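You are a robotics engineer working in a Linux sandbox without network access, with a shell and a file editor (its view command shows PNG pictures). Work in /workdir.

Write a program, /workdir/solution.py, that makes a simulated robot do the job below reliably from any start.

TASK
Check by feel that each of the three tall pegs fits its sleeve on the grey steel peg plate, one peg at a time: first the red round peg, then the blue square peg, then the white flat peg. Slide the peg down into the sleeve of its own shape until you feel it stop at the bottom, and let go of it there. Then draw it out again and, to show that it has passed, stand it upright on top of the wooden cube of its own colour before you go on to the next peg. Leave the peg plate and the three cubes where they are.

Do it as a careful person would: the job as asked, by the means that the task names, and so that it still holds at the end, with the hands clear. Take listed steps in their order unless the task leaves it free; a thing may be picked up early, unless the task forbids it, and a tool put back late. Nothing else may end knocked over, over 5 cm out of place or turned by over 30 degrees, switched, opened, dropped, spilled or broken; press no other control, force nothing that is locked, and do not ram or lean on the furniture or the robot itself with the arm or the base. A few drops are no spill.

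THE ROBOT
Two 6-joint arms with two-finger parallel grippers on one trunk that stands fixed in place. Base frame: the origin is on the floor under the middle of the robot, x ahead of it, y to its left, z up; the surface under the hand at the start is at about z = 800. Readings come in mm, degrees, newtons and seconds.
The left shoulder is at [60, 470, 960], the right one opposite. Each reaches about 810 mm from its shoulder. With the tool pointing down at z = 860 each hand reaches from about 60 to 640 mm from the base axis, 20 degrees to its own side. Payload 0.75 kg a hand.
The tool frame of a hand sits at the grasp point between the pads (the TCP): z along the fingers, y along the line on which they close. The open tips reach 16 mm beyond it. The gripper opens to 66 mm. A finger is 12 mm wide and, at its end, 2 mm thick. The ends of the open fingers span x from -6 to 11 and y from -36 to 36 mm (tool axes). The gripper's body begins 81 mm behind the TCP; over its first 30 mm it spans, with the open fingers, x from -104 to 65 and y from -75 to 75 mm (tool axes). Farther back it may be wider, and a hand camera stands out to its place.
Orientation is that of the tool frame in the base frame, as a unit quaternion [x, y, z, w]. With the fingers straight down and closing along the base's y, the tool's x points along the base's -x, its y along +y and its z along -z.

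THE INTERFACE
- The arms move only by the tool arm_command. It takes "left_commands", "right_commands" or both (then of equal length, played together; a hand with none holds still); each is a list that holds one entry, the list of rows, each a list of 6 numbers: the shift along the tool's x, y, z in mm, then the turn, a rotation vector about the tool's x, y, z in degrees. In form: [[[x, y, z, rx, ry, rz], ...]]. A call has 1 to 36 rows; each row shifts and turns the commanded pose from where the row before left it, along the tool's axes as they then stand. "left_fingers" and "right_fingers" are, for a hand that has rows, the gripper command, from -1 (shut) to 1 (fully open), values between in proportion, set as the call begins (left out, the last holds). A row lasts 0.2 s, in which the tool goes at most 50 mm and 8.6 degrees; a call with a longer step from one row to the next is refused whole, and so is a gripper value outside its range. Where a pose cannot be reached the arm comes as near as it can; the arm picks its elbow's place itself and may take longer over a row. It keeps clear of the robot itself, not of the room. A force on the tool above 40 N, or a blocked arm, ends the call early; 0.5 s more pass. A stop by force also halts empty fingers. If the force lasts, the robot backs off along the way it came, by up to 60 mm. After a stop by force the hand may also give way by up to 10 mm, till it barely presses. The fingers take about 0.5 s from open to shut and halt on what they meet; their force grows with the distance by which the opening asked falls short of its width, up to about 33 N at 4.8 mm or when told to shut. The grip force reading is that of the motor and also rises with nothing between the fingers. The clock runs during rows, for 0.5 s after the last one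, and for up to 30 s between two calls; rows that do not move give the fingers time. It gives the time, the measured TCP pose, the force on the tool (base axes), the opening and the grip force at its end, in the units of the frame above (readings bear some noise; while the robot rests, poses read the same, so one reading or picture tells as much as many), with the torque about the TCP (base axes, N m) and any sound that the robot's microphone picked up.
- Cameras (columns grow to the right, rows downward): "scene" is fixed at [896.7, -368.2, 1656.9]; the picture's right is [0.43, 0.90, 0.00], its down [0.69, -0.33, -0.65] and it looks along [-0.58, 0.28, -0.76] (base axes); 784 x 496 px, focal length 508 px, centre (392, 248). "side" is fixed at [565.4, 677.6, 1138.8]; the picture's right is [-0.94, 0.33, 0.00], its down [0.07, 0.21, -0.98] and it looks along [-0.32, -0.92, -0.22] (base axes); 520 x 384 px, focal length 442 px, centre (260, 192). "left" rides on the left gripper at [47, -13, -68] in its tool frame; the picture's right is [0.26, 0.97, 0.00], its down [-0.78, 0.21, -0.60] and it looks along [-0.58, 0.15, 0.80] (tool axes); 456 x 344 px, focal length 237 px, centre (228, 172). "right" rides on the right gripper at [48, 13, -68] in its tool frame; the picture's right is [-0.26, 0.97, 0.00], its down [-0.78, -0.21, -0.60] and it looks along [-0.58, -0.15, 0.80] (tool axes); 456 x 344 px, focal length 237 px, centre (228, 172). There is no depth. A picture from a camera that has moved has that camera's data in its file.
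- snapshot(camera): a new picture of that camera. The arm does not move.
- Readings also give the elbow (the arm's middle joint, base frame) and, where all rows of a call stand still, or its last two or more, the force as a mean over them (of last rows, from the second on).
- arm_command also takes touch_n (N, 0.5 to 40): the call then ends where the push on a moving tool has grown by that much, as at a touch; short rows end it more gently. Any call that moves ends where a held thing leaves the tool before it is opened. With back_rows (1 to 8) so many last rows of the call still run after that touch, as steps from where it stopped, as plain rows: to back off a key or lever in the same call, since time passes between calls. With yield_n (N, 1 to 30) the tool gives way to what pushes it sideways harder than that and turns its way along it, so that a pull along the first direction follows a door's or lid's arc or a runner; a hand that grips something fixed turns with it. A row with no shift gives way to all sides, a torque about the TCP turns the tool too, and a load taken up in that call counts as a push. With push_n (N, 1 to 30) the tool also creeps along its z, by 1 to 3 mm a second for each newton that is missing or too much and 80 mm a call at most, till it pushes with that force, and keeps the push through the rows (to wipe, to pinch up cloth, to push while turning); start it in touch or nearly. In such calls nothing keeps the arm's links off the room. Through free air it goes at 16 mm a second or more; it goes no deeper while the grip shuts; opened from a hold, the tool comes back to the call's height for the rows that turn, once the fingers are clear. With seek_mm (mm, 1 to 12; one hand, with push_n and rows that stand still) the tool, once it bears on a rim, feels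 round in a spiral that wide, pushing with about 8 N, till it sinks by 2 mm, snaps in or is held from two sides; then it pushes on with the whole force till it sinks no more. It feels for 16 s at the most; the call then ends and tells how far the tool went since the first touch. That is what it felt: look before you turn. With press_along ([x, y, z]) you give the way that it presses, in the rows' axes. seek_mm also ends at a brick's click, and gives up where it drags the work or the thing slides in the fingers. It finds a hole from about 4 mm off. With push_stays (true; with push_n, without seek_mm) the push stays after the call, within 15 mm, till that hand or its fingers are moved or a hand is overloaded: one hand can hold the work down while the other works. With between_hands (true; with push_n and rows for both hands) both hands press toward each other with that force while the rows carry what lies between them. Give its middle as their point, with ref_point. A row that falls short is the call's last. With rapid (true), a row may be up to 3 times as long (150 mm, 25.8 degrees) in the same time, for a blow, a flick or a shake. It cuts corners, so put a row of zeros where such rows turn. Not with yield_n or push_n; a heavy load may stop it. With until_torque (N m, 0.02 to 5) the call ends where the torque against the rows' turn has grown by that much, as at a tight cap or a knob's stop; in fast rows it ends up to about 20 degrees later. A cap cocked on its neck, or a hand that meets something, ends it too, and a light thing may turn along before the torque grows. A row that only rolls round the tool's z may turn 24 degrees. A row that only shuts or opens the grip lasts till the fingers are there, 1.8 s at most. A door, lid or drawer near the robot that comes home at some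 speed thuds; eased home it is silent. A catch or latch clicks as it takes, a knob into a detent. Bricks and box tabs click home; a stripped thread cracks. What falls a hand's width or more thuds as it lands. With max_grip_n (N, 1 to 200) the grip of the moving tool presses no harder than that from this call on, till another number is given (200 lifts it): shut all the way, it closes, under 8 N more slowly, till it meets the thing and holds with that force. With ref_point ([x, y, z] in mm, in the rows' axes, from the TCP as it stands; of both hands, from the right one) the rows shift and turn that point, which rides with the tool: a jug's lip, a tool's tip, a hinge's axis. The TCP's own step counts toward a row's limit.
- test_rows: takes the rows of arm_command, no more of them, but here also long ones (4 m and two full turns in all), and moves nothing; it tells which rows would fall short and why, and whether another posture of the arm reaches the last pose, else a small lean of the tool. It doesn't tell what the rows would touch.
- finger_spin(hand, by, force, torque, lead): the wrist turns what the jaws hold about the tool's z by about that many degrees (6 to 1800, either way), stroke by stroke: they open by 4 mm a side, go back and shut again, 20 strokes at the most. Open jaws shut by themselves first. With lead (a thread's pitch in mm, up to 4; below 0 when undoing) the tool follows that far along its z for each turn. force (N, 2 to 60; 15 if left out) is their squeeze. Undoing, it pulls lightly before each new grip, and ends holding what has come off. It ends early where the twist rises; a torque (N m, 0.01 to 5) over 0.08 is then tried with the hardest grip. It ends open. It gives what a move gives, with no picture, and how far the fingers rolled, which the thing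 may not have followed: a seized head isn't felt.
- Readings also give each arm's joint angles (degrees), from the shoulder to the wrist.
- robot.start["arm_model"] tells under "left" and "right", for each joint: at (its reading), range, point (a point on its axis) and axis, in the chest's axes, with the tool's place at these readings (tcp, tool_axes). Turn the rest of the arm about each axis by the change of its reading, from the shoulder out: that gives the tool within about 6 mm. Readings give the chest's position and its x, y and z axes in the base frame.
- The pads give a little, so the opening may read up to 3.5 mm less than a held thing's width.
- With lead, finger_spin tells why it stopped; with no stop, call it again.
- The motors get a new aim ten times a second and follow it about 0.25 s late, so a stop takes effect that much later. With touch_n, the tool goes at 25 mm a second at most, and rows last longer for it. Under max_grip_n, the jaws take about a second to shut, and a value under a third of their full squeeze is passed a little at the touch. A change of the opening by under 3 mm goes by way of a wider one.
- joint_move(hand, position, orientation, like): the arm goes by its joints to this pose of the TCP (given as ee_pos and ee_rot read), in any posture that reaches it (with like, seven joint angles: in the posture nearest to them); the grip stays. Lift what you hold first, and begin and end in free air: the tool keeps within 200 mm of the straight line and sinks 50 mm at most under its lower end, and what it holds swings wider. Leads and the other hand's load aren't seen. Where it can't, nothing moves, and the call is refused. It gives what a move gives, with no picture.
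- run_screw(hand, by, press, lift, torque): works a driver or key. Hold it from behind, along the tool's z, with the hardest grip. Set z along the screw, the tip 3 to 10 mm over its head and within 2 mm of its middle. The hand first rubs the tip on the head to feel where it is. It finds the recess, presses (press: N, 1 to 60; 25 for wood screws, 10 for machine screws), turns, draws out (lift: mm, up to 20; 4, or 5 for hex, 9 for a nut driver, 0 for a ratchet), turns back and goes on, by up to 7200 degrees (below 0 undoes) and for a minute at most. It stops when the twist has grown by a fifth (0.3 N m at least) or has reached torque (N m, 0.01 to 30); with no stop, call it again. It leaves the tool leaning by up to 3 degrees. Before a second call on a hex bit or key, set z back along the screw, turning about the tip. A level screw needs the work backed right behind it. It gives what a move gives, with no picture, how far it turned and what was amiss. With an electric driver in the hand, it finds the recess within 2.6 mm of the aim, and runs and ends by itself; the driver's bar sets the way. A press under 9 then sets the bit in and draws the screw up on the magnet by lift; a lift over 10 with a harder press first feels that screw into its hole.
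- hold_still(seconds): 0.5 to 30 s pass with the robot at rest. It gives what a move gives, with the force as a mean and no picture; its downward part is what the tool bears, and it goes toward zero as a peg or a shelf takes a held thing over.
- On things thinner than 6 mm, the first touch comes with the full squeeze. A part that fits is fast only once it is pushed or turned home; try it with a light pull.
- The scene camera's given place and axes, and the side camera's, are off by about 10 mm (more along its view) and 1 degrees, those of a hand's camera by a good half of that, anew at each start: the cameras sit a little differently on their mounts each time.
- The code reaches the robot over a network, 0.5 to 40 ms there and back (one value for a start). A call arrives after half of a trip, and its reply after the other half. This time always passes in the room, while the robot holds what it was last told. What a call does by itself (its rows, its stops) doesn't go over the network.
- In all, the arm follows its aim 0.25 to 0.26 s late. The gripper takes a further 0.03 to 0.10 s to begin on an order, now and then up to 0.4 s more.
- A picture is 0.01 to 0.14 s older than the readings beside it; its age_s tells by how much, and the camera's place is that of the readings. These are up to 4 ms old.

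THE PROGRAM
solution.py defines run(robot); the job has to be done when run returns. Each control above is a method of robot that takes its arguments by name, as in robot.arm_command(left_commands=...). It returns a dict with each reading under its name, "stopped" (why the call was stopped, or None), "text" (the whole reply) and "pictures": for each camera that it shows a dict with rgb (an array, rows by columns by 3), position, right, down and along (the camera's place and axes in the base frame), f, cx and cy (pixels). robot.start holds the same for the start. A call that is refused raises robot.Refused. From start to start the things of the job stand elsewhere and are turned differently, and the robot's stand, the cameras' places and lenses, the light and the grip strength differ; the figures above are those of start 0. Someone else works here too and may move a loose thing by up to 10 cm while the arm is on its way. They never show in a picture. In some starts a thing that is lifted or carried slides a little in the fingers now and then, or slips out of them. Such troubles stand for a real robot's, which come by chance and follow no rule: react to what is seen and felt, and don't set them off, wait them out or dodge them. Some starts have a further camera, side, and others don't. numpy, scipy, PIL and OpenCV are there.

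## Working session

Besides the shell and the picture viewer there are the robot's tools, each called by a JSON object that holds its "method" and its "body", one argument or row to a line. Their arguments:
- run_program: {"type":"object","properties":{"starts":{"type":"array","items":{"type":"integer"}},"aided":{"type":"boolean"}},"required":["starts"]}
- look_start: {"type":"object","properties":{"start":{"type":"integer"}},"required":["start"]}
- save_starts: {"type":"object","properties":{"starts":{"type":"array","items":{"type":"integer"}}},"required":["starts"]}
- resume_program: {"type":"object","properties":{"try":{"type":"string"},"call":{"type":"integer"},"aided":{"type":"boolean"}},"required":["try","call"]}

Start 0 reads:
clock: 0.0
left_ee_pos: [350.1, 52.4, 1023.5]
left_ee_rot: [0.001, 1.0, 0.006, -0.005]
left_force: [-0.3, -1.2, -0.3]
left_ft_torque: [-0.03, -0.01, 0.01]
left_width: 66.1
left_finger_force: 0.1
left_joint angles: [55.2, 33.5, 0.0, 47.6, 0.1, 99.8, 55.1]
left_elbow: [183.0, 293.0, 1177.1]
right_ee_pos: [319.7, -270.2, 1106.2]
right_ee_rot: [0.0, 1.0, -0.003, -0.003]
right_force: [0.0, 0.8, 0.5]
right_ft_torque: [0.06, 0.01, 0.05]
right_width: 66.1
right_finger_force: 0.2
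right_joint angles: [37.7, -5.2, 0.0, 87.1, -0.1, 98.6, 37.6]
right_elbow: [86.0, -450.1, 1263.8]
chest position: [-0.0, 0.0, 960.0]
chest axes: [[1.0, -0.0002, 0.0], [0.0002, 1.0, 0.0], [0.0, 0.0, 1.0]]
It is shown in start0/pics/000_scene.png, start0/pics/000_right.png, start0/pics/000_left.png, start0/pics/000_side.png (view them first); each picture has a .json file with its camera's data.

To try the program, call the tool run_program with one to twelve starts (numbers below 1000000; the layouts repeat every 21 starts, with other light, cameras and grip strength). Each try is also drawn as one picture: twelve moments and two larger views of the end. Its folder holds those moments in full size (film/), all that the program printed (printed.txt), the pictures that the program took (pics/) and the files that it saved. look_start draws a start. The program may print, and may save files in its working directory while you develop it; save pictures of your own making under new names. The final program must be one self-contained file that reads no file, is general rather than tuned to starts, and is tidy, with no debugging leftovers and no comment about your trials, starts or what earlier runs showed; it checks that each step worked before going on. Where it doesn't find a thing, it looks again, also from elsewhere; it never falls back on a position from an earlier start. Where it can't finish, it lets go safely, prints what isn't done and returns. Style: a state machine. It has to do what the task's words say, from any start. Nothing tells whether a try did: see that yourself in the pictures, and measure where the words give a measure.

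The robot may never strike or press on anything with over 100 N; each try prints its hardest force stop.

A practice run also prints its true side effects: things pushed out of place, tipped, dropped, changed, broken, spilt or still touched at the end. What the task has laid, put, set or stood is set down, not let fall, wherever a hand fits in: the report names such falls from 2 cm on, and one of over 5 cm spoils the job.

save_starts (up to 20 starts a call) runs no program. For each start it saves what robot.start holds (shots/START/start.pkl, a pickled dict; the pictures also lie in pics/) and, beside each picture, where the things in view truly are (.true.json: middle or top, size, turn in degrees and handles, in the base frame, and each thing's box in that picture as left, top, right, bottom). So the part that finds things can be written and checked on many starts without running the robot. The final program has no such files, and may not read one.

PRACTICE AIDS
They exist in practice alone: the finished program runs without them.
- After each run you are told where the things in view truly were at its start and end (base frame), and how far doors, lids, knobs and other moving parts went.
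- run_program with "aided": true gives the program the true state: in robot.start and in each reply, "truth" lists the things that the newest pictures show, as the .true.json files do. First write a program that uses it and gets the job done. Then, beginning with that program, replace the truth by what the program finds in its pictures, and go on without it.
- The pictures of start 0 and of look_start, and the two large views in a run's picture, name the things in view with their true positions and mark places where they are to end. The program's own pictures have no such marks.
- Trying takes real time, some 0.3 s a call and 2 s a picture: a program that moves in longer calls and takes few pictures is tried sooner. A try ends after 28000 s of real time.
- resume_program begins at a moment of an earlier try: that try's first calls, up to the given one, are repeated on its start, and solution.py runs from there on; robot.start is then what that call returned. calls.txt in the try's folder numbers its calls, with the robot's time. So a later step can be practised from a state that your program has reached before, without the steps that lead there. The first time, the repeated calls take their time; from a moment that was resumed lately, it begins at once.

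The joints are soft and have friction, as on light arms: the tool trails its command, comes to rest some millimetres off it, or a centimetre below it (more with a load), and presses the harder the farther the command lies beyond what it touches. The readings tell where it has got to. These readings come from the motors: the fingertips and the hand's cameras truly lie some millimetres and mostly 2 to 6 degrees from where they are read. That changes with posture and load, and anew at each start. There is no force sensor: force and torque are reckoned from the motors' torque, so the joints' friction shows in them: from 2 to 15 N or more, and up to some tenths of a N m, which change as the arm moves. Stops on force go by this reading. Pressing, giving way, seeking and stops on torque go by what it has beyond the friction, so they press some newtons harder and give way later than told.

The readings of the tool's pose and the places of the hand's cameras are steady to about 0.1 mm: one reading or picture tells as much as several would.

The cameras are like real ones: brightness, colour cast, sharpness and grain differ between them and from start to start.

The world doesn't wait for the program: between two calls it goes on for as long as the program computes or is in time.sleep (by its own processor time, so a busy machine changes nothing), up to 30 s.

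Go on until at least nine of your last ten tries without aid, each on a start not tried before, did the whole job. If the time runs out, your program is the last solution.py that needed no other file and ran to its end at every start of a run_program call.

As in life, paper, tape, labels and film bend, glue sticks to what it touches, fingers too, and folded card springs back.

```bash
cd /workdir && ls -laR . | head -50 && for f in start0/pics/*.json; do echo $f; cat $f; echo; done; nproc; free -g; python3 -c "import cv2, numpy, scipy; print(cv2.__version__, numpy.__version__, scipy.__version__)"; python3 --version
```

```text
.:
total 16
drwxr-xr-x  4 agent agent 4096 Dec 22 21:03 .
drwxr-xr-x 22 root  root  4096 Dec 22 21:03 ..
drwxr-xr-x  2 agent agent 4096 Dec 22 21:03 pics
drwxr-xr-x  3 agent agent 4096 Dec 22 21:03 start0

./pics:
total 8
drwxr-xr-x 2 agent agent 4096 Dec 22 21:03 .
drwxr-xr-x 4 agent agent 4096 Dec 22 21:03 ..

./start0:
total 12
drwxr-xr-x 3 agent agent 4096 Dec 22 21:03 .
drwxr-xr-x 4 agent agent 4096 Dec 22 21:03 ..
drwxr-xr-x 2 agent agent 4096 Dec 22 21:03 pics

./start0/pics:
total 1304
drwxr-xr-x 2 agent agent   4096 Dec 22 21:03 .
drwxr-xr-x 3 agent agent   4096 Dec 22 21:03 ..
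-rw-r--r-- 1 agent agent    195 Jan  1  1970 000_left.json
-rw-r--r-- 1 agent agent 246012 Jan  1  1970 000_left.png
-rw-r--r-- 1 agent agent    198 Jan  1  1970 000_right.json
-rw-r--r-- 1 agent agent 208114 Jan  1  1970 000_right.png
-rw-r--r-- 1 agent agent    195 Jan  1  1970 000_scene.json
-rw-r--r-- 1 agent agent 561578 Jan  1  1970 000_scene.png
-rw-r--r-- 1 agent agent    196 Jan  1  1970 000_side.json
-rw-r--r-- 1 agent agent 283792 Jan  1  1970 000_side.png
start0/pics/000_left.json
{"position": [303.3, 38.8, 1092.3], "right": [-0.2556, 0.9667, 0.0146], "down": [0.7822, 0.1978, 0.5908], "along": [0.5682, 0.1624, -0.8067], "f": 237.3, "cx": 228.0, "cy": 172.0, "age_s": 0.045}
start0/pics/000_right.json
{"position": [272.0, -257.9, 1174.4], "right": [0.2546, 0.967, -0.0089], "down": [0.7793, -0.1998, 0.5939], "along": [0.5726, -0.1582, -0.8045], "f": 237.3, "cx": 228.0, "cy": 172.0, "age_s": 0.045}
start0/pics/000_scene.json
{"position": [896.7, -368.2, 1656.9], "right": [0.4339, 0.901, 0.0], "down": [0.6868, -0.3308, -0.6472], "along": [-0.5831, 0.2808, -0.7623], "f": 507.6, "cx": 392.0, "cy": 248.0, "age_s": 0.089}
start0/pics/000_side.json
{"position": [565.4, 677.6, 1138.8], "right": [-0.9445, 0.3284, 0.0], "down": [0.0727, 0.2091, -0.9752], "along": [-0.3203, -0.9211, -0.2214], "f": 442.0, "cx": 260.0, "cy": 192.0, "age_s": 0.097}
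2
               total        used        free      shared  buff/cache   available
Mem:               3           0           3           0           0           3
Swap:              0           0           0
4.12.0 2.3.5 1.16.1
Python 3.13.15
```

View /workdir/start0/pics/000_scene.png

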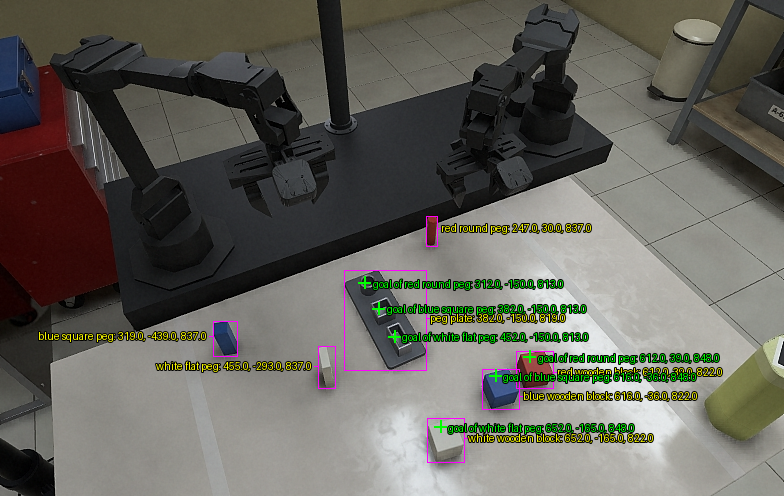

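View /workdir/start0/pics/000_right.png

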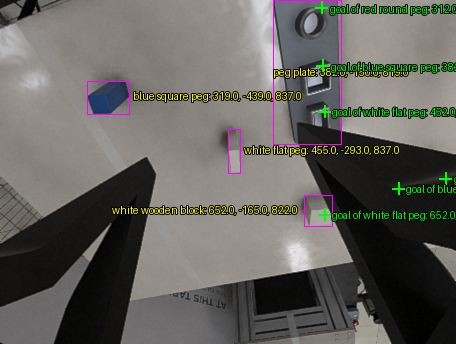

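View /workdir/start0/pics/000_left.png

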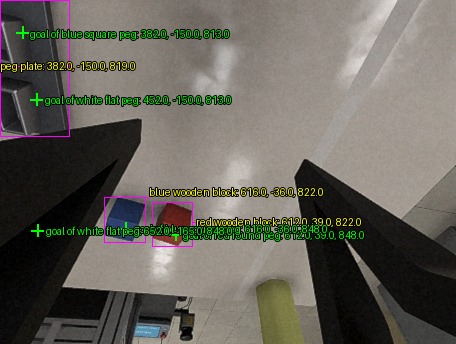

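View /workdir/start0/pics/000_side.png

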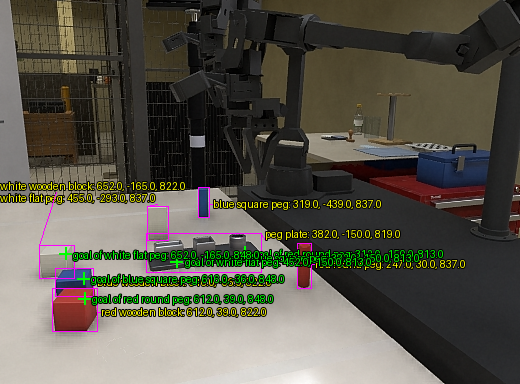

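{"method": "save_starts", "body": {
  "starts": [0,1,2,3,4,5,6,7,8,9,10,11,12,13,14,15,16,17,18,19]
}}

```text
shots/0: start.pkl, pics/000_scene.true.json, pics/000_right.true.json, pics/000_left.true.json, pics/000_side.true.json
shots/1: start.pkl, pics/000_scene.true.json, pics/000_right.true.json, pics/000_left.true.json, pics/000_side.true.json
shots/2: start.pkl, pics/000_scene.true.json, pics/000_right.true.json, pics/000_left.true.json, pics/000_side.true.json
shots/3: start.pkl, pics/000_scene.true.json, pics/000_right.true.json, pics/000_left.true.json, pics/000_side.true.json
shots/4: start.pkl, pics/000_scene.true.json, pics/000_right.true.json, pics/000_left.true.json, pics/000_side.true.json
shots/5: start.pkl, pics/000_scene.true.json, pics/000_right.true.json, pics/000_left.true.json, pics/000_side.true.json
shots/6: start.pkl, pics/000_scene.true.json, pics/000_right.true.json, pics/000_left.true.json, pics/000_side.true.json
shots/7: start.pkl, pics/000_scene.true.json, pics/000_right.true.json, pics/000_left.true.json, pics/000_side.true.json
shots/8: start.pkl, pics/000_scene.true.json, pics/000_right.true.json, pics/000_left.true.json, pics/000_side.true.json
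shots/9: start.pkl, pics/000_scene.true.json, pics/000_right.true.json, pics/000_left.true.json, pics/000_side.true.json
shots/10: start.pkl, pics/000_scene.true.json, pics/000_right.true.json, pics/000_left.true.json, pics/000_side.true.json
shots/11: start.pkl, pics/000_scene.true.json, pics/000_right.true.json, pics/000_left.true.json, pics/000_side.true.json
shots/12: start.pkl, pics/000_scene.true.json, pics/000_right.true.json, pics/000_left.true.json, pics/000_side.true.json
shots/13: start.pkl, pics/000_scene.true.json, pics/000_right.true.json, pics/000_left.true.json, pics/000_side.true.json
shots/14: start.pkl, pics/000_scene.true.json, pics/000_right.true.json, pics/000_left.true.json, pics/000_side.true.json
shots/15: start.pkl, pics/000_scene.true.json, pics/000_right.true.json, pics/000_left.true.json, pics/000_side.true.json
shots/16: start.pkl, pics/000_scene.true.json, pics/000_right.true.json, pics/000_left.true.json, pics/000_side.true.json
shots/17: start.pkl, pics/000_scene.true.json, pics/000_right.true.json, pics/000_left.true.json, pics/000_side.true.json
shots/18: start.pkl, pics/000_scene.true.json, pics/000_right.true.json, pics/000_left.true.json, pics/000_side.true.json
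shots/19: start.pkl, pics/000_scene.true.json, pics/000_right.true.json, pics/000_left.true.json, pics/000_side.true.json
```

```bash
cd /workdir && ls shots/0 shots/0/pics && cat shots/0/pics/000_scene.true.json && python3 -c "
import pickle
d=pickle.load(open('shots/0/start.pkl','rb'))
for k,v in d.items():
    if k=='pictures':
        for c,p in v.items():
            print(c,{a:(b if a!='rgb' else b.shape) for a,b in p.items()})
    else: print(k,repr(v))
"
```

```text
shots/0:
pics
start.pkl

shots/0/pics:
000_left.json
000_left.png
000_left.true.json
000_right.json
000_right.png
000_right.true.json
000_scene.json
000_scene.png
000_scene.true.json
000_side.json
000_side.png
000_side.true.json
{"time_s": 0.0, "things": [{"name": "red round peg", "centre": [247.0, 30.0, 837.0], "size": [21.0, 21.0, 75.0], "yaw": -25.0, "tilt": 0, "foot_top_z": [800.0, 875.0], "box": [426, 216, 437, 246]}, {"name": "round sleeve", "top": [312.0, -150.0, 813.0], "size": [24.0, 24.0], "yaw": 0.0}, {"name": "red wooden block", "centre": [612.0, 39.0, 822.0], "size": [45.0, 45.0, 45.0], "yaw": 73.0, "tilt": 0, "foot_top_z": [800.0, 845.0], "box": [516, 351, 553, 388]}, {"name": "blue square peg", "centre": [319.0, -439.0, 837.0], "size": [25.0, 25.0, 75.0], "yaw": 165.0, "tilt": 0, "foot_top_z": [800.0, 875.0], "box": [213, 321, 237, 356]}, {"name": "square sleeve", "top": [382.0, -150.0, 813.0], "size": [28.0, 28.0], "yaw": 0.0}, {"name": "blue wooden block", "centre": [616.0, -36.0, 822.0], "size": [45.0, 45.0, 45.0], "yaw": 170.0, "tilt": 0, "foot_top_z": [800.0, 845.0], "box": [482, 369, 519, 409]}, {"name": "white flat peg", "centre": [455.0, -293.0, 837.0], "size": [41.0, 15.0, 75.0], "yaw": 169.0, "tilt": 0, "foot_top_z": [800.0, 875.0], "box": [318, 346, 335, 388]}, {"name": "flat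 sleeve", "top": [452.0, -150.0, 813.0], "size": [44.0, 18.0], "yaw": 0.0}, {"name": "white wooden block", "centre": [652.0, -165.0, 822.0], "size": [45.0, 45.0, 45.0], "yaw": -10.0, "tilt": 0, "foot_top_z": [800.0, 845.0], "box": [427, 418, 464, 462]}, {"name": "peg plate", "centre": [382.0, -150.0, 819.0], "size": [220.0, 80.0, 38.0], "yaw": 0.0, "tilt": 0, "foot_top_z": [800.0, 838.0], "box": [344, 270, 426, 370]}]}stopped None
text 'clock: 0.0\nleft_ee_pos: [350.1, 52.4, 1023.5]\nleft_ee_rot: [0.001, 1.0, 0.006, -0.005]\nleft_force: [-0.3, -1.2, -0.3]\nleft_ft_torque: [-0.03, -0.01, 0.01]\nleft_width: 66.1\nleft_finger_force: 0.1\nleft_joint angles: [55.2, 33.5, 0.0, 47.6, 0.1, 99.8, 55.1]\nleft_elbow: [183.0, 293.0, 1177.1]\nright_ee_pos: [319.7, -270.2, 1106.2]\nright_ee_rot: [0.0, 1.0, -0.003, -0.003]\nright_force: [0.0, 0.8, 0.5]\nright_ft_torque: [0.06, 0.01, 0.05]\nright_width: 66.1\nright_finger_force: 0.2\nright_joint angles: [37.7, -5.2, 0.0, 87.1, -0.1, 98.6, 37.6]\nright_elbow: [86.0, -450.1, 1263.8]\nchest position: [-0.0, 0.0, 960.0]\nchest axes: [[1.0, -0.0002, 0.0], [0.0002, 1.0, 0.0], [0.0, 0.0, 1.0]]'
clock 0.0
left_ee_pos [350.1, 52.4, 1023.5]
left_ee_rot [0.001, 1.0, 0.006, -0.005]
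left_force [-0.3, -1.2, -0.3]
left_ft_torque [-0.03, -0.01, 0.01]
left_width 66.1
left_finger_force 0.1
left_joint angles [55.2, 33.5, 0.0, 47.6, 0.1, 99.8, 55.1]
left_elbow [183.0, 293.0, 1177.1]
right_ee_pos [319.7, -270.2, 1106.2]
right_ee_rot [0.0, 1.0, -0.003, -0.003]
right_force [0.0, 0.8, 0.5]
right_ft_torque [0.06, 0.01, 0.05]
right_width 66.1
right_finger_force 0.2
right_joint angles [37.7, -5.2, 0.0, 87.1, -0.1, 98.6, 37.6]
right_elbow [86.0, -450.1, 1263.8]
chest position [-0.0, 0.0, 960.0]
chest axes [[1.0, -0.0002, 0.0], [0.0002, 1.0, 0.0], [0.0, 0.0, 1.0]]
scene {'position': array([ 896.7, -368.2, 1656.9]), 'right': array([0.4339, 0.901 , 0.    ]), 'down': array([ 0.6868, -0.3308, -0.6472]), 'along': array([-0.5831,  0.2808, -0.7623]), 'f': 507.6, 'cx': 392.0, 'cy': 248.0, 'age_s': 0.089, 'rgb': (496, 784, 3)}
right {'position': array([ 272. , -257.9, 1174.4]), 'right': array([ 0.2546,  0.967 , -0.0089]), 'down': array([ 0.7793, -0.1998,  0.5939]), 'along': array([ 0.5726, -0.1582, -0.8045]), 'f': 237.3, 'cx': 228.0, 'cy': 172.0, 'age_s': 0.045, 'rgb': (344, 456, 3)}
left {'position': array([ 303.3,   38.8, 1092.3]), 'right': array([-0.2556,  0.9667,  0.0146]), 'down': array([0.7822, 0.1978, 0.5908]), 'along': array([ 0.5682,  0.1624, -0.8067]), 'f': 237.3, 'cx': 228.0, 'cy': 172.0, 'age_s': 0.045, 'rgb': (344, 456, 3)}
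side {'position': array([ 565.4,  677.6, 1138.8]), 'right': array([-0.9445,  0.3284,  0.    ]), 'down': array([ 0.0727,  0.2091, -0.9752]), 'along': array([-0.3203, -0.9211, -0.2214]), 'f': 442.0, 'cx': 260.0, 'cy': 192.0, 'age_s': 0.097, 'rgb': (384, 520, 3)}
arm_model {'left': {'at': [55.17, 33.53, 0.0, 47.62, 0.13, 99.84, 55.1], 'range': [[-175.0, 175.0], [-104.0, 70.0], [0.0, 0.0], [2.0, 178.0], [-175.0, 175.0], [-105.0, 126.0], [-175.0, 175.0]], 'point': [[60.0, 470.0, -48.0], [60.0, 470.0, 0.0], [60.0, 470.0, 0.0], [183.0, 293.2, 217.2], [295.9, 131.0, 247.9], [352.3, 49.9, 263.3], [351.1, 51.2, 158.6]], 'axis': [[0.0, 0.0, -1.0], [0.8209, 0.5711, 0.0], [0.0, 0.0, 0.0], [0.8209, 0.5711, 0.0], [-0.5643, 0.8111, -0.1537], [0.8211, 0.5708, -0.0022], [0.0117, -0.013, 0.9998]], 'slides': [False, False, False, False, False, False, False], 'tcp': [350.0, 52.5, 63.6], 'tool_axes': [[-0.9999, 0.0009, 0.011], [0.001, 0.9999, 0.013], [-0.011, 0.013, -0.9999]]}, 'right': {'at': [37.66, -5.15, 0.0, 87.11, -0.12, 98.57, 37.57], 'range': [[-175.0, 175.0], [-104.0, 70.0], [0.0, 0.0], [2.0, 178.0], [-175.0, 175.0], [-105.0, 126.0], [-175.0, 175.0]], 'point': [[60.0, -470.0, -48.1], [60.0, -470.0, 0.0], [60.0, -470.0, 0.0], [85.6, -450.2, 304.1], [242.4, -329.2, 332.1], [320.8, -268.7, 346.1], [320.2, -269.5, 241.4]], 'axis': [[0.0, 0.0, 1.0], [-0.6109, 0.7917, 0.0], [0.0, 0.0, 0.0], [-0.6109, 0.7917, 0.0], [0.7839, 0.6049, 0.1399], [-0.6107, 0.7918, -0.002], [-0.0061, -0.0073, -1.0]], 'slides': [False, False, False, False, False, False, False], 'tcp': [319.7, -270.2, 146.4], 'tool_axes': [[-1.0, -0.0004, 0.0053], [-0.0004, 1.0, -0.0073], [-0.0053, -0.0073, -1.0]]}}
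```

```bash
cd /workdir && cat > tab.py <<'E'
import json,pickle,sys
import numpy as np
for s in range(20):
    d=pickle.load(open(f'shots/{s}/start.pkl','rb'))
    t=json.load(open(f'shots/{s}/pics/000_scene.true.json'))['things']
    print('==',s,list(d['pictures']),d['left_ee_pos'],d['right_ee_pos'],d['chest position'],d['chest axes'][0], d['pictures']['scene']['position'],d['pictures']['scene']['f'],d['pictures']['left']['f'],d['pictures']['right']['f'],d['arm_model']['left']['point'][1])
    for x in t:
        print('   ',x['name'],x.get('centre',x.get('top')),x['size'],x['yaw'],x.get('tilt'),x.get('foot_top_z'))
E
python3 tab.py
```

```text
== 0 ['scene', 'right', 'left', 'side'] [350.1, 52.4, 1023.5] [319.7, -270.2, 1106.2] [-0.0, 0.0, 960.0] [1.0, -0.0002, 0.0] [ 896.7 -368.2 1656.9] 507.6 237.3 237.3 [60.0, 470.0, 0.0]
    red round peg [247.0, 30.0, 837.0] [21.0, 21.0, 75.0] -25.0 0 [800.0, 875.0]
    round sleeve [312.0, -150.0, 813.0] [24.0, 24.0] 0.0 None None
    red wooden block [612.0, 39.0, 822.0] [45.0, 45.0, 45.0] 73.0 0 [800.0, 845.0]
    blue square peg [319.0, -439.0, 837.0] [25.0, 25.0, 75.0] 165.0 0 [800.0, 875.0]
    square sleeve [382.0, -150.0, 813.0] [28.0, 28.0] 0.0 None None
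    blue wooden block [616.0, -36.0, 822.0] [45.0, 45.0, 45.0] 170.0 0 [800.0, 845.0]
    white flat peg [455.0, -293.0, 837.0] [41.0, 15.0, 75.0] 169.0 0 [800.0, 875.0]
    flat sleeve [452.0, -150.0, 813.0] [44.0, 18.0] 0.0 None None
    white wooden block [652.0, -165.0, 822.0] [45.0, 45.0, 45.0] -10.0 0 [800.0, 845.0]
    peg plate [382.0, -150.0, 819.0] [220.0, 80.0, 38.0] 0.0 0 [800.0, 838.0]
== 1 ['scene', 'right', 'left', 'side'] [368.4, 198.9, 1025.9] [342.3, -88.9, 1025.4] [0.2, 0.1, 960.0] [1.0, 0.0, 0.0] [ 784.9  343.7 1573.2] 556.4 237.3 237.3 [60.0, 470.0, 0.0]
    red round peg [266.0, 243.0, 837.0] [21.0, 21.0, 75.0] -16.0 0 [800.0, 875.0]
    round sleeve [260.0, 21.0, 813.0] [24.0, 24.0] 0.0 None None
    red wooden block [498.0, 296.0, 822.0] [45.0, 45.0, 45.0] -26.0 0 [800.0, 845.0]
    blue square peg [272.0, -246.0, 837.0] [25.0, 25.0, 75.0] -82.0 0 [800.0, 875.0]
    square sleeve [330.0, 21.0, 813.0] [28.0, 28.0] 0.0 None None
    blue wooden block [581.0, 46.0, 822.0] [45.0, 45.0, 45.0] -78.0 0 [800.0, 845.0]
    white flat peg [443.0, -151.0, 837.0] [41.0, 15.0, 75.0] 107.0 0 [800.0, 875.0]
    flat sleeve [400.0, 21.0, 813.0] [44.0, 18.0] 0.0 None None
    white wooden block [513.0, -17.0, 822.0] [45.0, 45.0, 45.0] 83.0 0 [800.0, 845.0]
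    peg plate [330.0, 21.0, 819.0] [220.0, 80.0, 38.0] 0.0 0 [800.0, 838.0]
== 2 ['scene', 'right', 'left', 'side'] [273.2, 97.5, 1094.0] [306.2, -178.4, 1110.7] [0.2, -0.2, 960.0] [1.0, -0.0002, 0.0] [ 688.7 -386.7 1587.9] 512.9 237.3 237.3 [60.0, 470.0, 0.0]
    red round peg [230.0, 107.0, 837.0] [21.0, 21.0, 75.0] 98.0 0 [800.0, 875.0]
    round sleeve [260.0, -36.0, 813.0] [24.0, 24.0] 0.0 None None
    red wooden block [383.0, 136.0, 822.0] [45.0, 45.0, 45.0] 119.0 0 [800.0, 845.0]
    blue square peg [401.0, -120.0, 837.0] [25.0, 25.0, 75.0] -136.0 0 [800.0, 875.0]
    square sleeve [330.0, -36.0, 813.0] [28.0, 28.0] 0.0 None None
    blue wooden block [591.0, -9.0, 822.0] [45.0, 45.0, 45.0] -76.0 0 [800.0, 845.0]
    white flat peg [486.0, -97.0, 837.0] [41.0, 15.0, 75.0] 82.0 0 [800.0, 875.0]
    flat sleeve [400.0, -36.0, 813.0] [44.0, 18.0] 0.0 None None
    white wooden block [600.0, -98.0, 822.0] [45.0, 45.0, 45.0] -1.0 0 [800.0, 845.0]
    peg plate [330.0, -36.0, 819.0] [220.0, 80.0, 38.0] 0.0 0 [800.0, 838.0]
== 3 ['scene', 'right', 'left', 'side'] [404.2, 376.7, 1077.9] [354.1, -17.3, 1025.2] [-0.0, -0.2, 960.1] [1.0, -0.0002, 0.0] [ 853.6 -224.  1489.5] 513.3 237.3 237.3 [60.0, 470.0, 0.0]
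    red round peg [297.0, 278.0, 837.0] [21.0, 21.0, 75.0] -136.0 0 [800.0, 875.0]
    round sleeve [310.0, 143.0, 813.0] [24.0, 24.0] 0.0 None None
    red wooden block [434.0, 274.0, 822.0] [45.0, 45.0, 45.0] -159.0 0 [800.0, 845.0]
    blue square peg [412.0, 40.0, 837.0] [25.0, 25.0, 75.0] 66.0 0 [800.0, 875.0]
    square sleeve [380.0, 143.0, 813.0] [28.0, 28.0] 0.0 None None
    blue wooden block [554.0, 26.0, 822.0] [45.0, 45.0, 45.0] -96.0 0 [800.0, 845.0]
    white flat peg [597.0, -53.0, 837.0] [41.0, 15.0, 75.0] 109.0 0 [800.0, 875.0]
    flat sleeve [450.0, 143.0, 813.0] [44.0, 18.0] 0.0 None None
    white wooden block [590.0, 96.0, 822.0] [45.0, 45.0, 45.0] 65.0 0 [800.0, 845.0]
    peg plate [380.0, 143.0, 819.0] [220.0, 80.0, 38.0] 0.0 0 [800.0, 838.0]
== 4 ['scene', 'right', 'left', 'side'] [349.4, 327.4, 1097.7] [350.4, -49.1, 1025.1] [0.0, 0.1, 960.0] [1.0, -0.0002, 0.0] [-129.4  420.7 1510.3] 681.4 237.3 237.3 [60.0, 470.0, 0.0]
    red round peg [334.0, 325.0, 837.0] [21.0, 21.0, 75.0] 167.0 0 [800.0, 875.0]
    round sleeve [260.0, 147.0, 813.0] [24.0, 24.0] 0.0 None None
    red wooden block [524.0, 292.0, 822.0] [45.0, 45.0, 45.0] -34.0 0 [800.0, 845.0]
    blue square peg [288.0, -46.0, 837.0] [25.0, 25.0, 75.0] 49.0 0 [800.0, 875.0]
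    square sleeve [330.0, 147.0, 813.0] [28.0, 28.0] 0.0 None None
    blue wooden block [537.0, 201.0, 822.0] [45.0, 45.0, 45.0] 27.0 0 [800.0, 845.0]
    white flat peg [462.0, 47.0, 837.0] [41.0, 15.0, 75.0] -158.0 0 [800.0, 875.0]
    flat sleeve [400.0, 147.0, 813.0] [44.0, 18.0] 0.0 None None
    white wooden block [544.0, 3.0, 822.0] [45.0, 45.0, 45.0] 178.0 0 [800.0, 845.0]
    peg plate [330.0, 147.0, 819.0] [220.0, 80.0, 38.0] 0.0 0 [800.0, 838.0]
== 5 ['scene', 'right', 'left', 'side'] [318.1, 155.6, 1025.9] [331.8, -123.1, 1025.5] [-0.0, -0.1, 959.9] [1.0, 0.0, 0.0] [1201.7  339.  2274.9] 681.4 237.3 237.3 [60.0, 470.0, 0.0]
    red round peg [220.0, 206.0, 837.0] [21.0, 21.0, 75.0] -173.0 0 [800.0, 875.0]
    round sleeve [260.0, 66.0, 813.0] [24.0, 24.0] 0.0 None None
    red wooden block [633.0, 201.0, 822.0] [45.0, 45.0, 45.0] 39.0 0 [800.0, 845.0]
    blue square peg [322.0, -143.0, 837.0] [25.0, 25.0, 75.0] -139.0 0 [800.0, 875.0]
    square sleeve [330.0, 66.0, 813.0] [28.0, 28.0] 0.0 None None
    blue wooden block [410.0, 207.0, 822.0] [45.0, 45.0, 45.0] 58.0 0 [800.0, 845.0]
    white flat peg [428.0, -175.0, 837.0] [41.0, 15.0, 75.0] -80.0 0 [800.0, 875.0]
    flat sleeve [400.0, 66.0, 813.0] [44.0, 18.0] 0.0 None None
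    white wooden block [578.0, -136.0, 822.0] [45.0, 45.0, 45.0] -98.0 0 [800.0, 845.0]
    peg plate [330.0, 66.0, 819.0] [220.0, 80.0, 38.0] 0.0 0 [800.0, 838.0]
== 6 ['scene', 'right', 'left', 'side'] [336.9, 108.4, 1047.8] [316.9, -157.5, 1090.3] [0.1, -0.1, 960.0] [1.0, 0.0, 0.0] [ 607.6 -499.2 1672. ] 521.7 237.3 237.3 [60.0, 470.0, 0.0]
    red round peg [214.0, 164.0, 837.0] [21.0, 21.0, 75.0] -127.0 0 [800.0, 875.0]
    round sleeve [300.0, -50.0, 813.0] [24.0, 24.0] 0.0 None None
    red wooden block [567.0, 183.0, 822.0] [45.0, 45.0, 45.0] -40.0 0 [800.0, 845.0]
    blue square peg [402.0, -174.0, 837.0] [25.0, 25.0, 75.0] 171.0 0 [800.0, 875.0]
    square sleeve [370.0, -50.0, 813.0] [28.0, 28.0] 0.0 None None
    blue wooden block [542.0, -15.0, 822.0] [45.0, 45.0, 45.0] 102.0 0 [800.0, 845.0]
    white flat peg [444.0, -290.0, 837.0] [41.0, 15.0, 75.0] 94.0 0 [800.0, 875.0]
    flat sleeve [440.0, -50.0, 813.0] [44.0, 18.0] 0.0 None None
    white wooden block [614.0, -165.0, 822.0] [45.0, 45.0, 45.0] 154.0 0 [800.0, 845.0]
    peg plate [370.0, -50.0, 819.0] [220.0, 80.0, 38.0] 0.0 0 [800.0, 838.0]
== 7 ['scene', 'right', 'left', 'side'] [280.9, 71.9, 1063.4] [307.1, -175.6, 1072.1] [-0.0, -0.1, 959.9] [1.0, -0.0002, 0.0] [ 918.1  123.9 1573.7] 523.5 237.3 237.3 [60.0, 470.0, 0.0]
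    red round peg [344.0, 96.0, 837.0] [21.0, 21.0, 75.0] -15.0 0 [800.0, 875.0]
    round sleeve [310.0, -38.0, 813.0] [24.0, 24.0] 0.0 None None
    red wooden block [660.0, 105.0, 822.0] [45.0, 45.0, 45.0] 178.0 0 [800.0, 845.0]
    blue square peg [379.0, -174.0, 837.0] [25.0, 25.0, 75.0] 3.0 0 [800.0, 875.0]
    square sleeve [380.0, -38.0, 813.0] [28.0, 28.0] 0.0 None None
    blue wooden block [626.0, -78.0, 822.0] [45.0, 45.0, 45.0] -124.0 0 [800.0, 845.0]
    white flat peg [440.0, -221.0, 837.0] [41.0, 15.0, 75.0] 116.0 0 [800.0, 875.0]
    flat sleeve [450.0, -38.0, 813.0] [44.0, 18.0] 0.0 None None
    white wooden block [589.0, -219.0, 822.0] [45.0, 45.0, 45.0] 125.0 0 [800.0, 845.0]
    peg plate [380.0, -38.0, 819.0] [220.0, 80.0, 38.0] 0.0 0 [800.0, 838.0]
== 8 ['scene', 'right', 'left', 'side'] [305.8, 286.1, 1149.7] [347.7, -65.6, 1024.5] [0.1, -0.0, 960.0] [1.0, -0.0002, 0.0] [-122.5  339.6 1610. ] 681.4 237.3 237.3 [60.0, 470.0, 0.0]
    red round peg [317.0, 247.0, 837.0] [21.0, 21.0, 75.0] 45.0 0 [800.0, 875.0]
    round sleeve [260.0, 162.0, 813.0] [24.0, 24.0] 0.0 None None
    red wooden block [424.0, 373.0, 822.0] [45.0, 45.0, 45.0] 81.0 0 [800.0, 845.0]
    blue square peg [278.0, -75.0, 837.0] [25.0, 25.0, 75.0] 18.0 0 [800.0, 875.0]
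    square sleeve [330.0, 162.0, 813.0] [28.0, 28.0] 0.0 None None
    blue wooden block [518.0, 81.0, 822.0] [45.0, 45.0, 45.0] -150.0 0 [800.0, 845.0]
    white flat peg [415.0, -148.0, 837.0] [41.0, 15.0, 75.0] 158.0 0 [800.0, 875.0]
    flat sleeve [400.0, 162.0, 813.0] [44.0, 18.0] 0.0 None None
    white wooden block [492.0, -26.0, 822.0] [45.0, 45.0, 45.0] 79.0 0 [800.0, 845.0]
    peg plate [330.0, 162.0, 819.0] [220.0, 80.0, 38.0] 0.0 0 [800.0, 838.0]
== 9 ['scene', 'right', 'left', 'side'] [314.8, 347.2, 1128.5] [395.6, -469.4, 1036.6] [0.1, -0.1, 960.0] [1.0, 0.0, 0.0] [ 637.2  667.8 1520.7] 582.5 237.3 237.3 [60.0, 470.0, 0.0]
    red round peg [343.0, 420.0, 837.0] [21.0, 21.0, 75.0] 132.0 0 [800.0, 875.0]
    round sleeve [310.0, 210.0, 813.0] [24.0, 24.0] 0.0 None None
    red wooden block [417.0, 374.0, 822.0] [45.0, 45.0, 45.0] 46.0 0 [800.0, 845.0]
    blue square peg [332.0, 131.0, 837.0] [25.0, 25.0, 75.0] -99.0 0 [800.0, 875.0]
    square sleeve [380.0, 210.0, 813.0] [28.0, 28.0] 0.0 None None
    blue wooden block [491.0, 112.0, 822.0] [45.0, 45.0, 45.0] 131.0 0 [800.0, 845.0]
    white flat peg [444.0, -10.0, 837.0] [41.0, 15.0, 75.0] 70.0 0 [800.0, 875.0]
    flat sleeve [450.0, 210.0, 813.0] [44.0, 18.0] 0.0 None None
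    white wooden block [585.0, 43.0, 822.0] [45.0, 45.0, 45.0] -177.0 0 [800.0, 845.0]Traceback (most recent call last):
  File "/workdir/tab.py", line 8, in <module>
    print('   ',x['name'],x.get('centre',x.get('top')),x['size'],x['yaw'],x.get('tilt'),x.get('foot_top_z'))
                                                       ~^^^^^^^^
KeyError: 'size'
```

```bash
cd /workdir && python3 -c "
from PIL import Image
for k in range(0,20,4):
    W=Image.new('RGB',(784*2,496*2))
    for i in range(4):
        W.paste(Image.open(f'shots/{k+i}/pics/000_scene.png'),(784*(i%2),496*(i//2)))
    W.save(f'/tmp/m{k}.png')
"
```

```text
(no output)
```

```bash
cd /workdir && cat > tab.py <<'E'
import json,pickle,sys
import numpy as np
for s in range(9,20):
    d=pickle.load(open(f'shots/{s}/start.pkl','rb'))
    t=json.load(open(f'shots/{s}/pics/000_scene.true.json'))['things']
    print('==',s,len(d['pictures']),d['left_ee_pos'],d['right_ee_pos'], d['pictures']['scene']['position'],d['pictures']['scene']['f'])
    o=[]
    for x in t:
        if 'size' not in x: print(x); continue
        if 'sleeve' in x['name']: continue
        o.append('%s %s y%d'%(x['name'].split()[0][:3]+x['name'].split()[-1][:3],[int(v) for v in x['centre'][:2]],x['yaw'])+('' if x['size'] in ([21,21,75],[25,25,75],[41,15,75],[45,45,45],[220,80,38]) else str(x['size'])))
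    print('   ',' | '.join(o))
E
python3 tab.py
```

```text
== 9 4 [314.8, 347.2, 1128.5] [395.6, -469.4, 1036.6] [ 637.2  667.8 1520.7] 582.5
{'name': 'upper clamp knob', 'centre': [339.0, -645.0, 1109.0], 'handles': [[343.0, -643.0, 1109.0]], 'moves': 'turns', 'axis': [0.85, 0.52, 0.0], 'pivot': [312.0, -662.0, 1109.0], 'now': 0.0, 'shut_open': [0.0, 180.0]}
    redpeg [343, 420] y132 | redblo [417, 374] y46 | blupeg [332, 131] y-99 | blublo [491, 112] y131 | whipeg [444, -10] y70 | whiblo [585, 43] y-177 | pegpla [380, 210] y0
== 10 4 [332.6, 254.6, 1112.5] [345.6, -76.7, 1025.3] [ 812.7  426.3 1528.5] 534.7
    redpeg [264, 253] y26 | redblo [570, 305] y-106 | blupeg [432, -99] y-75 | blublo [545, 236] y-71 | whipeg [511, -88] y20 | whiblo [490, 37] y-36 | pegpla [330, 111] y0
== 11 4 [321.2, 149.1, 1050.8] [305.1, -180.3, 1102.6] [ 833.2   48.4 1660.6] 483.6
    redpeg [260, 151] y119 | redblo [630, 194] y-61 | blupeg [397, -222] y-180 | blublo [602, 12] y24 | whipeg [559, -251] y22 | whiblo [411, -103] y-63 | pegpla [395, 0] y0
== 12 4 [308.5, 175.0, 1082.9] [273.3, -98.3, 1066.1] [ 789.7 -286.7 1573.7] 517.1
    redpeg [342, 231] y-130 | redblo [672, 120] y89 | blupeg [265, -91] y-78 | blublo [433, 143] y36 | whipeg [479, -76] y-13 | whiblo [611, -56] y70 | pegpla [383, 50] y0
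== 13 4 [288.6, 29.6, 1055.8] [297.0, -294.7, 1150.5] [ 671.   467.5 1422.2] 550.2
{'name': 'upper clamp knob', 'centre': [289.0, -695.0, 1109.0], 'handles': [[293.0, -693.0, 1109.0]], 'moves': 'turns', 'axis': [0.85, 0.52, 0.0], 'pivot': [262.0, -712.0, 1109.0], 'now': 0.0, 'shut_open': [0.0, 180.0], 'box': [207, 0, 235, 25]}
    redpeg [392, 65] y114 | redblo [596, 80] y-79 | blupeg [293, -392] y1 | blublo [605, -57] y-144 | whipeg [421, -243] y78 | whiblo [364, -225] y28 | pegpla [330, -102] y0
== 14 4 [371.4, 333.0, 1104.6] [345.7, -77.3, 1024.8] [ 784.2  366.6 1628.4] 471.9
    redpeg [323, 224] y-53 | redblo [581, 351] y-49 | blupeg [222, -46] y-146 | blublo [561, 65] y42 | whipeg [419, -137] y27 | whiblo [385, 53] y55 | pegpla [330, 153] y0
== 15 4 [358.5, 294.6, 1049.0] [277.3, -85.8, 1074.9] [ 897.1 -148.4 1482.5] 521.2
    redpeg [369, 272] y-96 | redblo [467, 261] y169 | blupeg [244, -139] y165 | blublo [519, 154] y-100 | whipeg [441, -139] y143 | whiblo [583, -39] y40 | pegpla [330, 116] y0
== 16 4 [320.9, 149.6, 1063.3] [264.6, -118.9, 1089.3] [ 653.2 -393.1 1561.1] 500.4
    redpeg [340, 205] y87 | redblo [401, 157] y33 | blupeg [314, -119] y40 | blublo [381, 85] y-3 | whipeg [424, -112] y-139 | whiblo [537, -138] y29 | pegpla [330, 2] y0
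== 17 4 [323.6, 265.9, 1121.9] [341.4, -93.5, 1024.7] [ 674.9  714.5 1916.4] 628.4
    redpeg [294, 236] y155 | redblo [580, 329] y76 | blupeg [229, -107] y11 | blublo [532, 176] y-160 | whipeg [352, -181] y176 | whiblo [399, -13] y-59 | pegpla [330, 112] y0
== 18 4 [359.6, 387.6, 1124.7] [352.3, -35.3, 1024.1] [ 868.9 -183.9 1410.1] 573.9
    redpeg [328, 423] y-39 | redblo [478, 243] y158 | blupeg [327, -60] y-12 | blublo [555, 204] y44 | whipeg [362, 50] y-129 | whiblo [520, 52] y-104 | pegpla [330, 143] y0
== 19 4 [260.1, 128.4, 1093.9] [348.1, -64.9, 1025.2] [1017.5  313.2 1436.5] 596.3
    redpeg [330, 305] y118 | redblo [631, 201] y179 | blupeg [350, -54] y-52 | blublo [649, 97] y85 | whipeg [504, -171] y37 | whiblo [540, -12] y135 | pegpla [427, 100] y0
```

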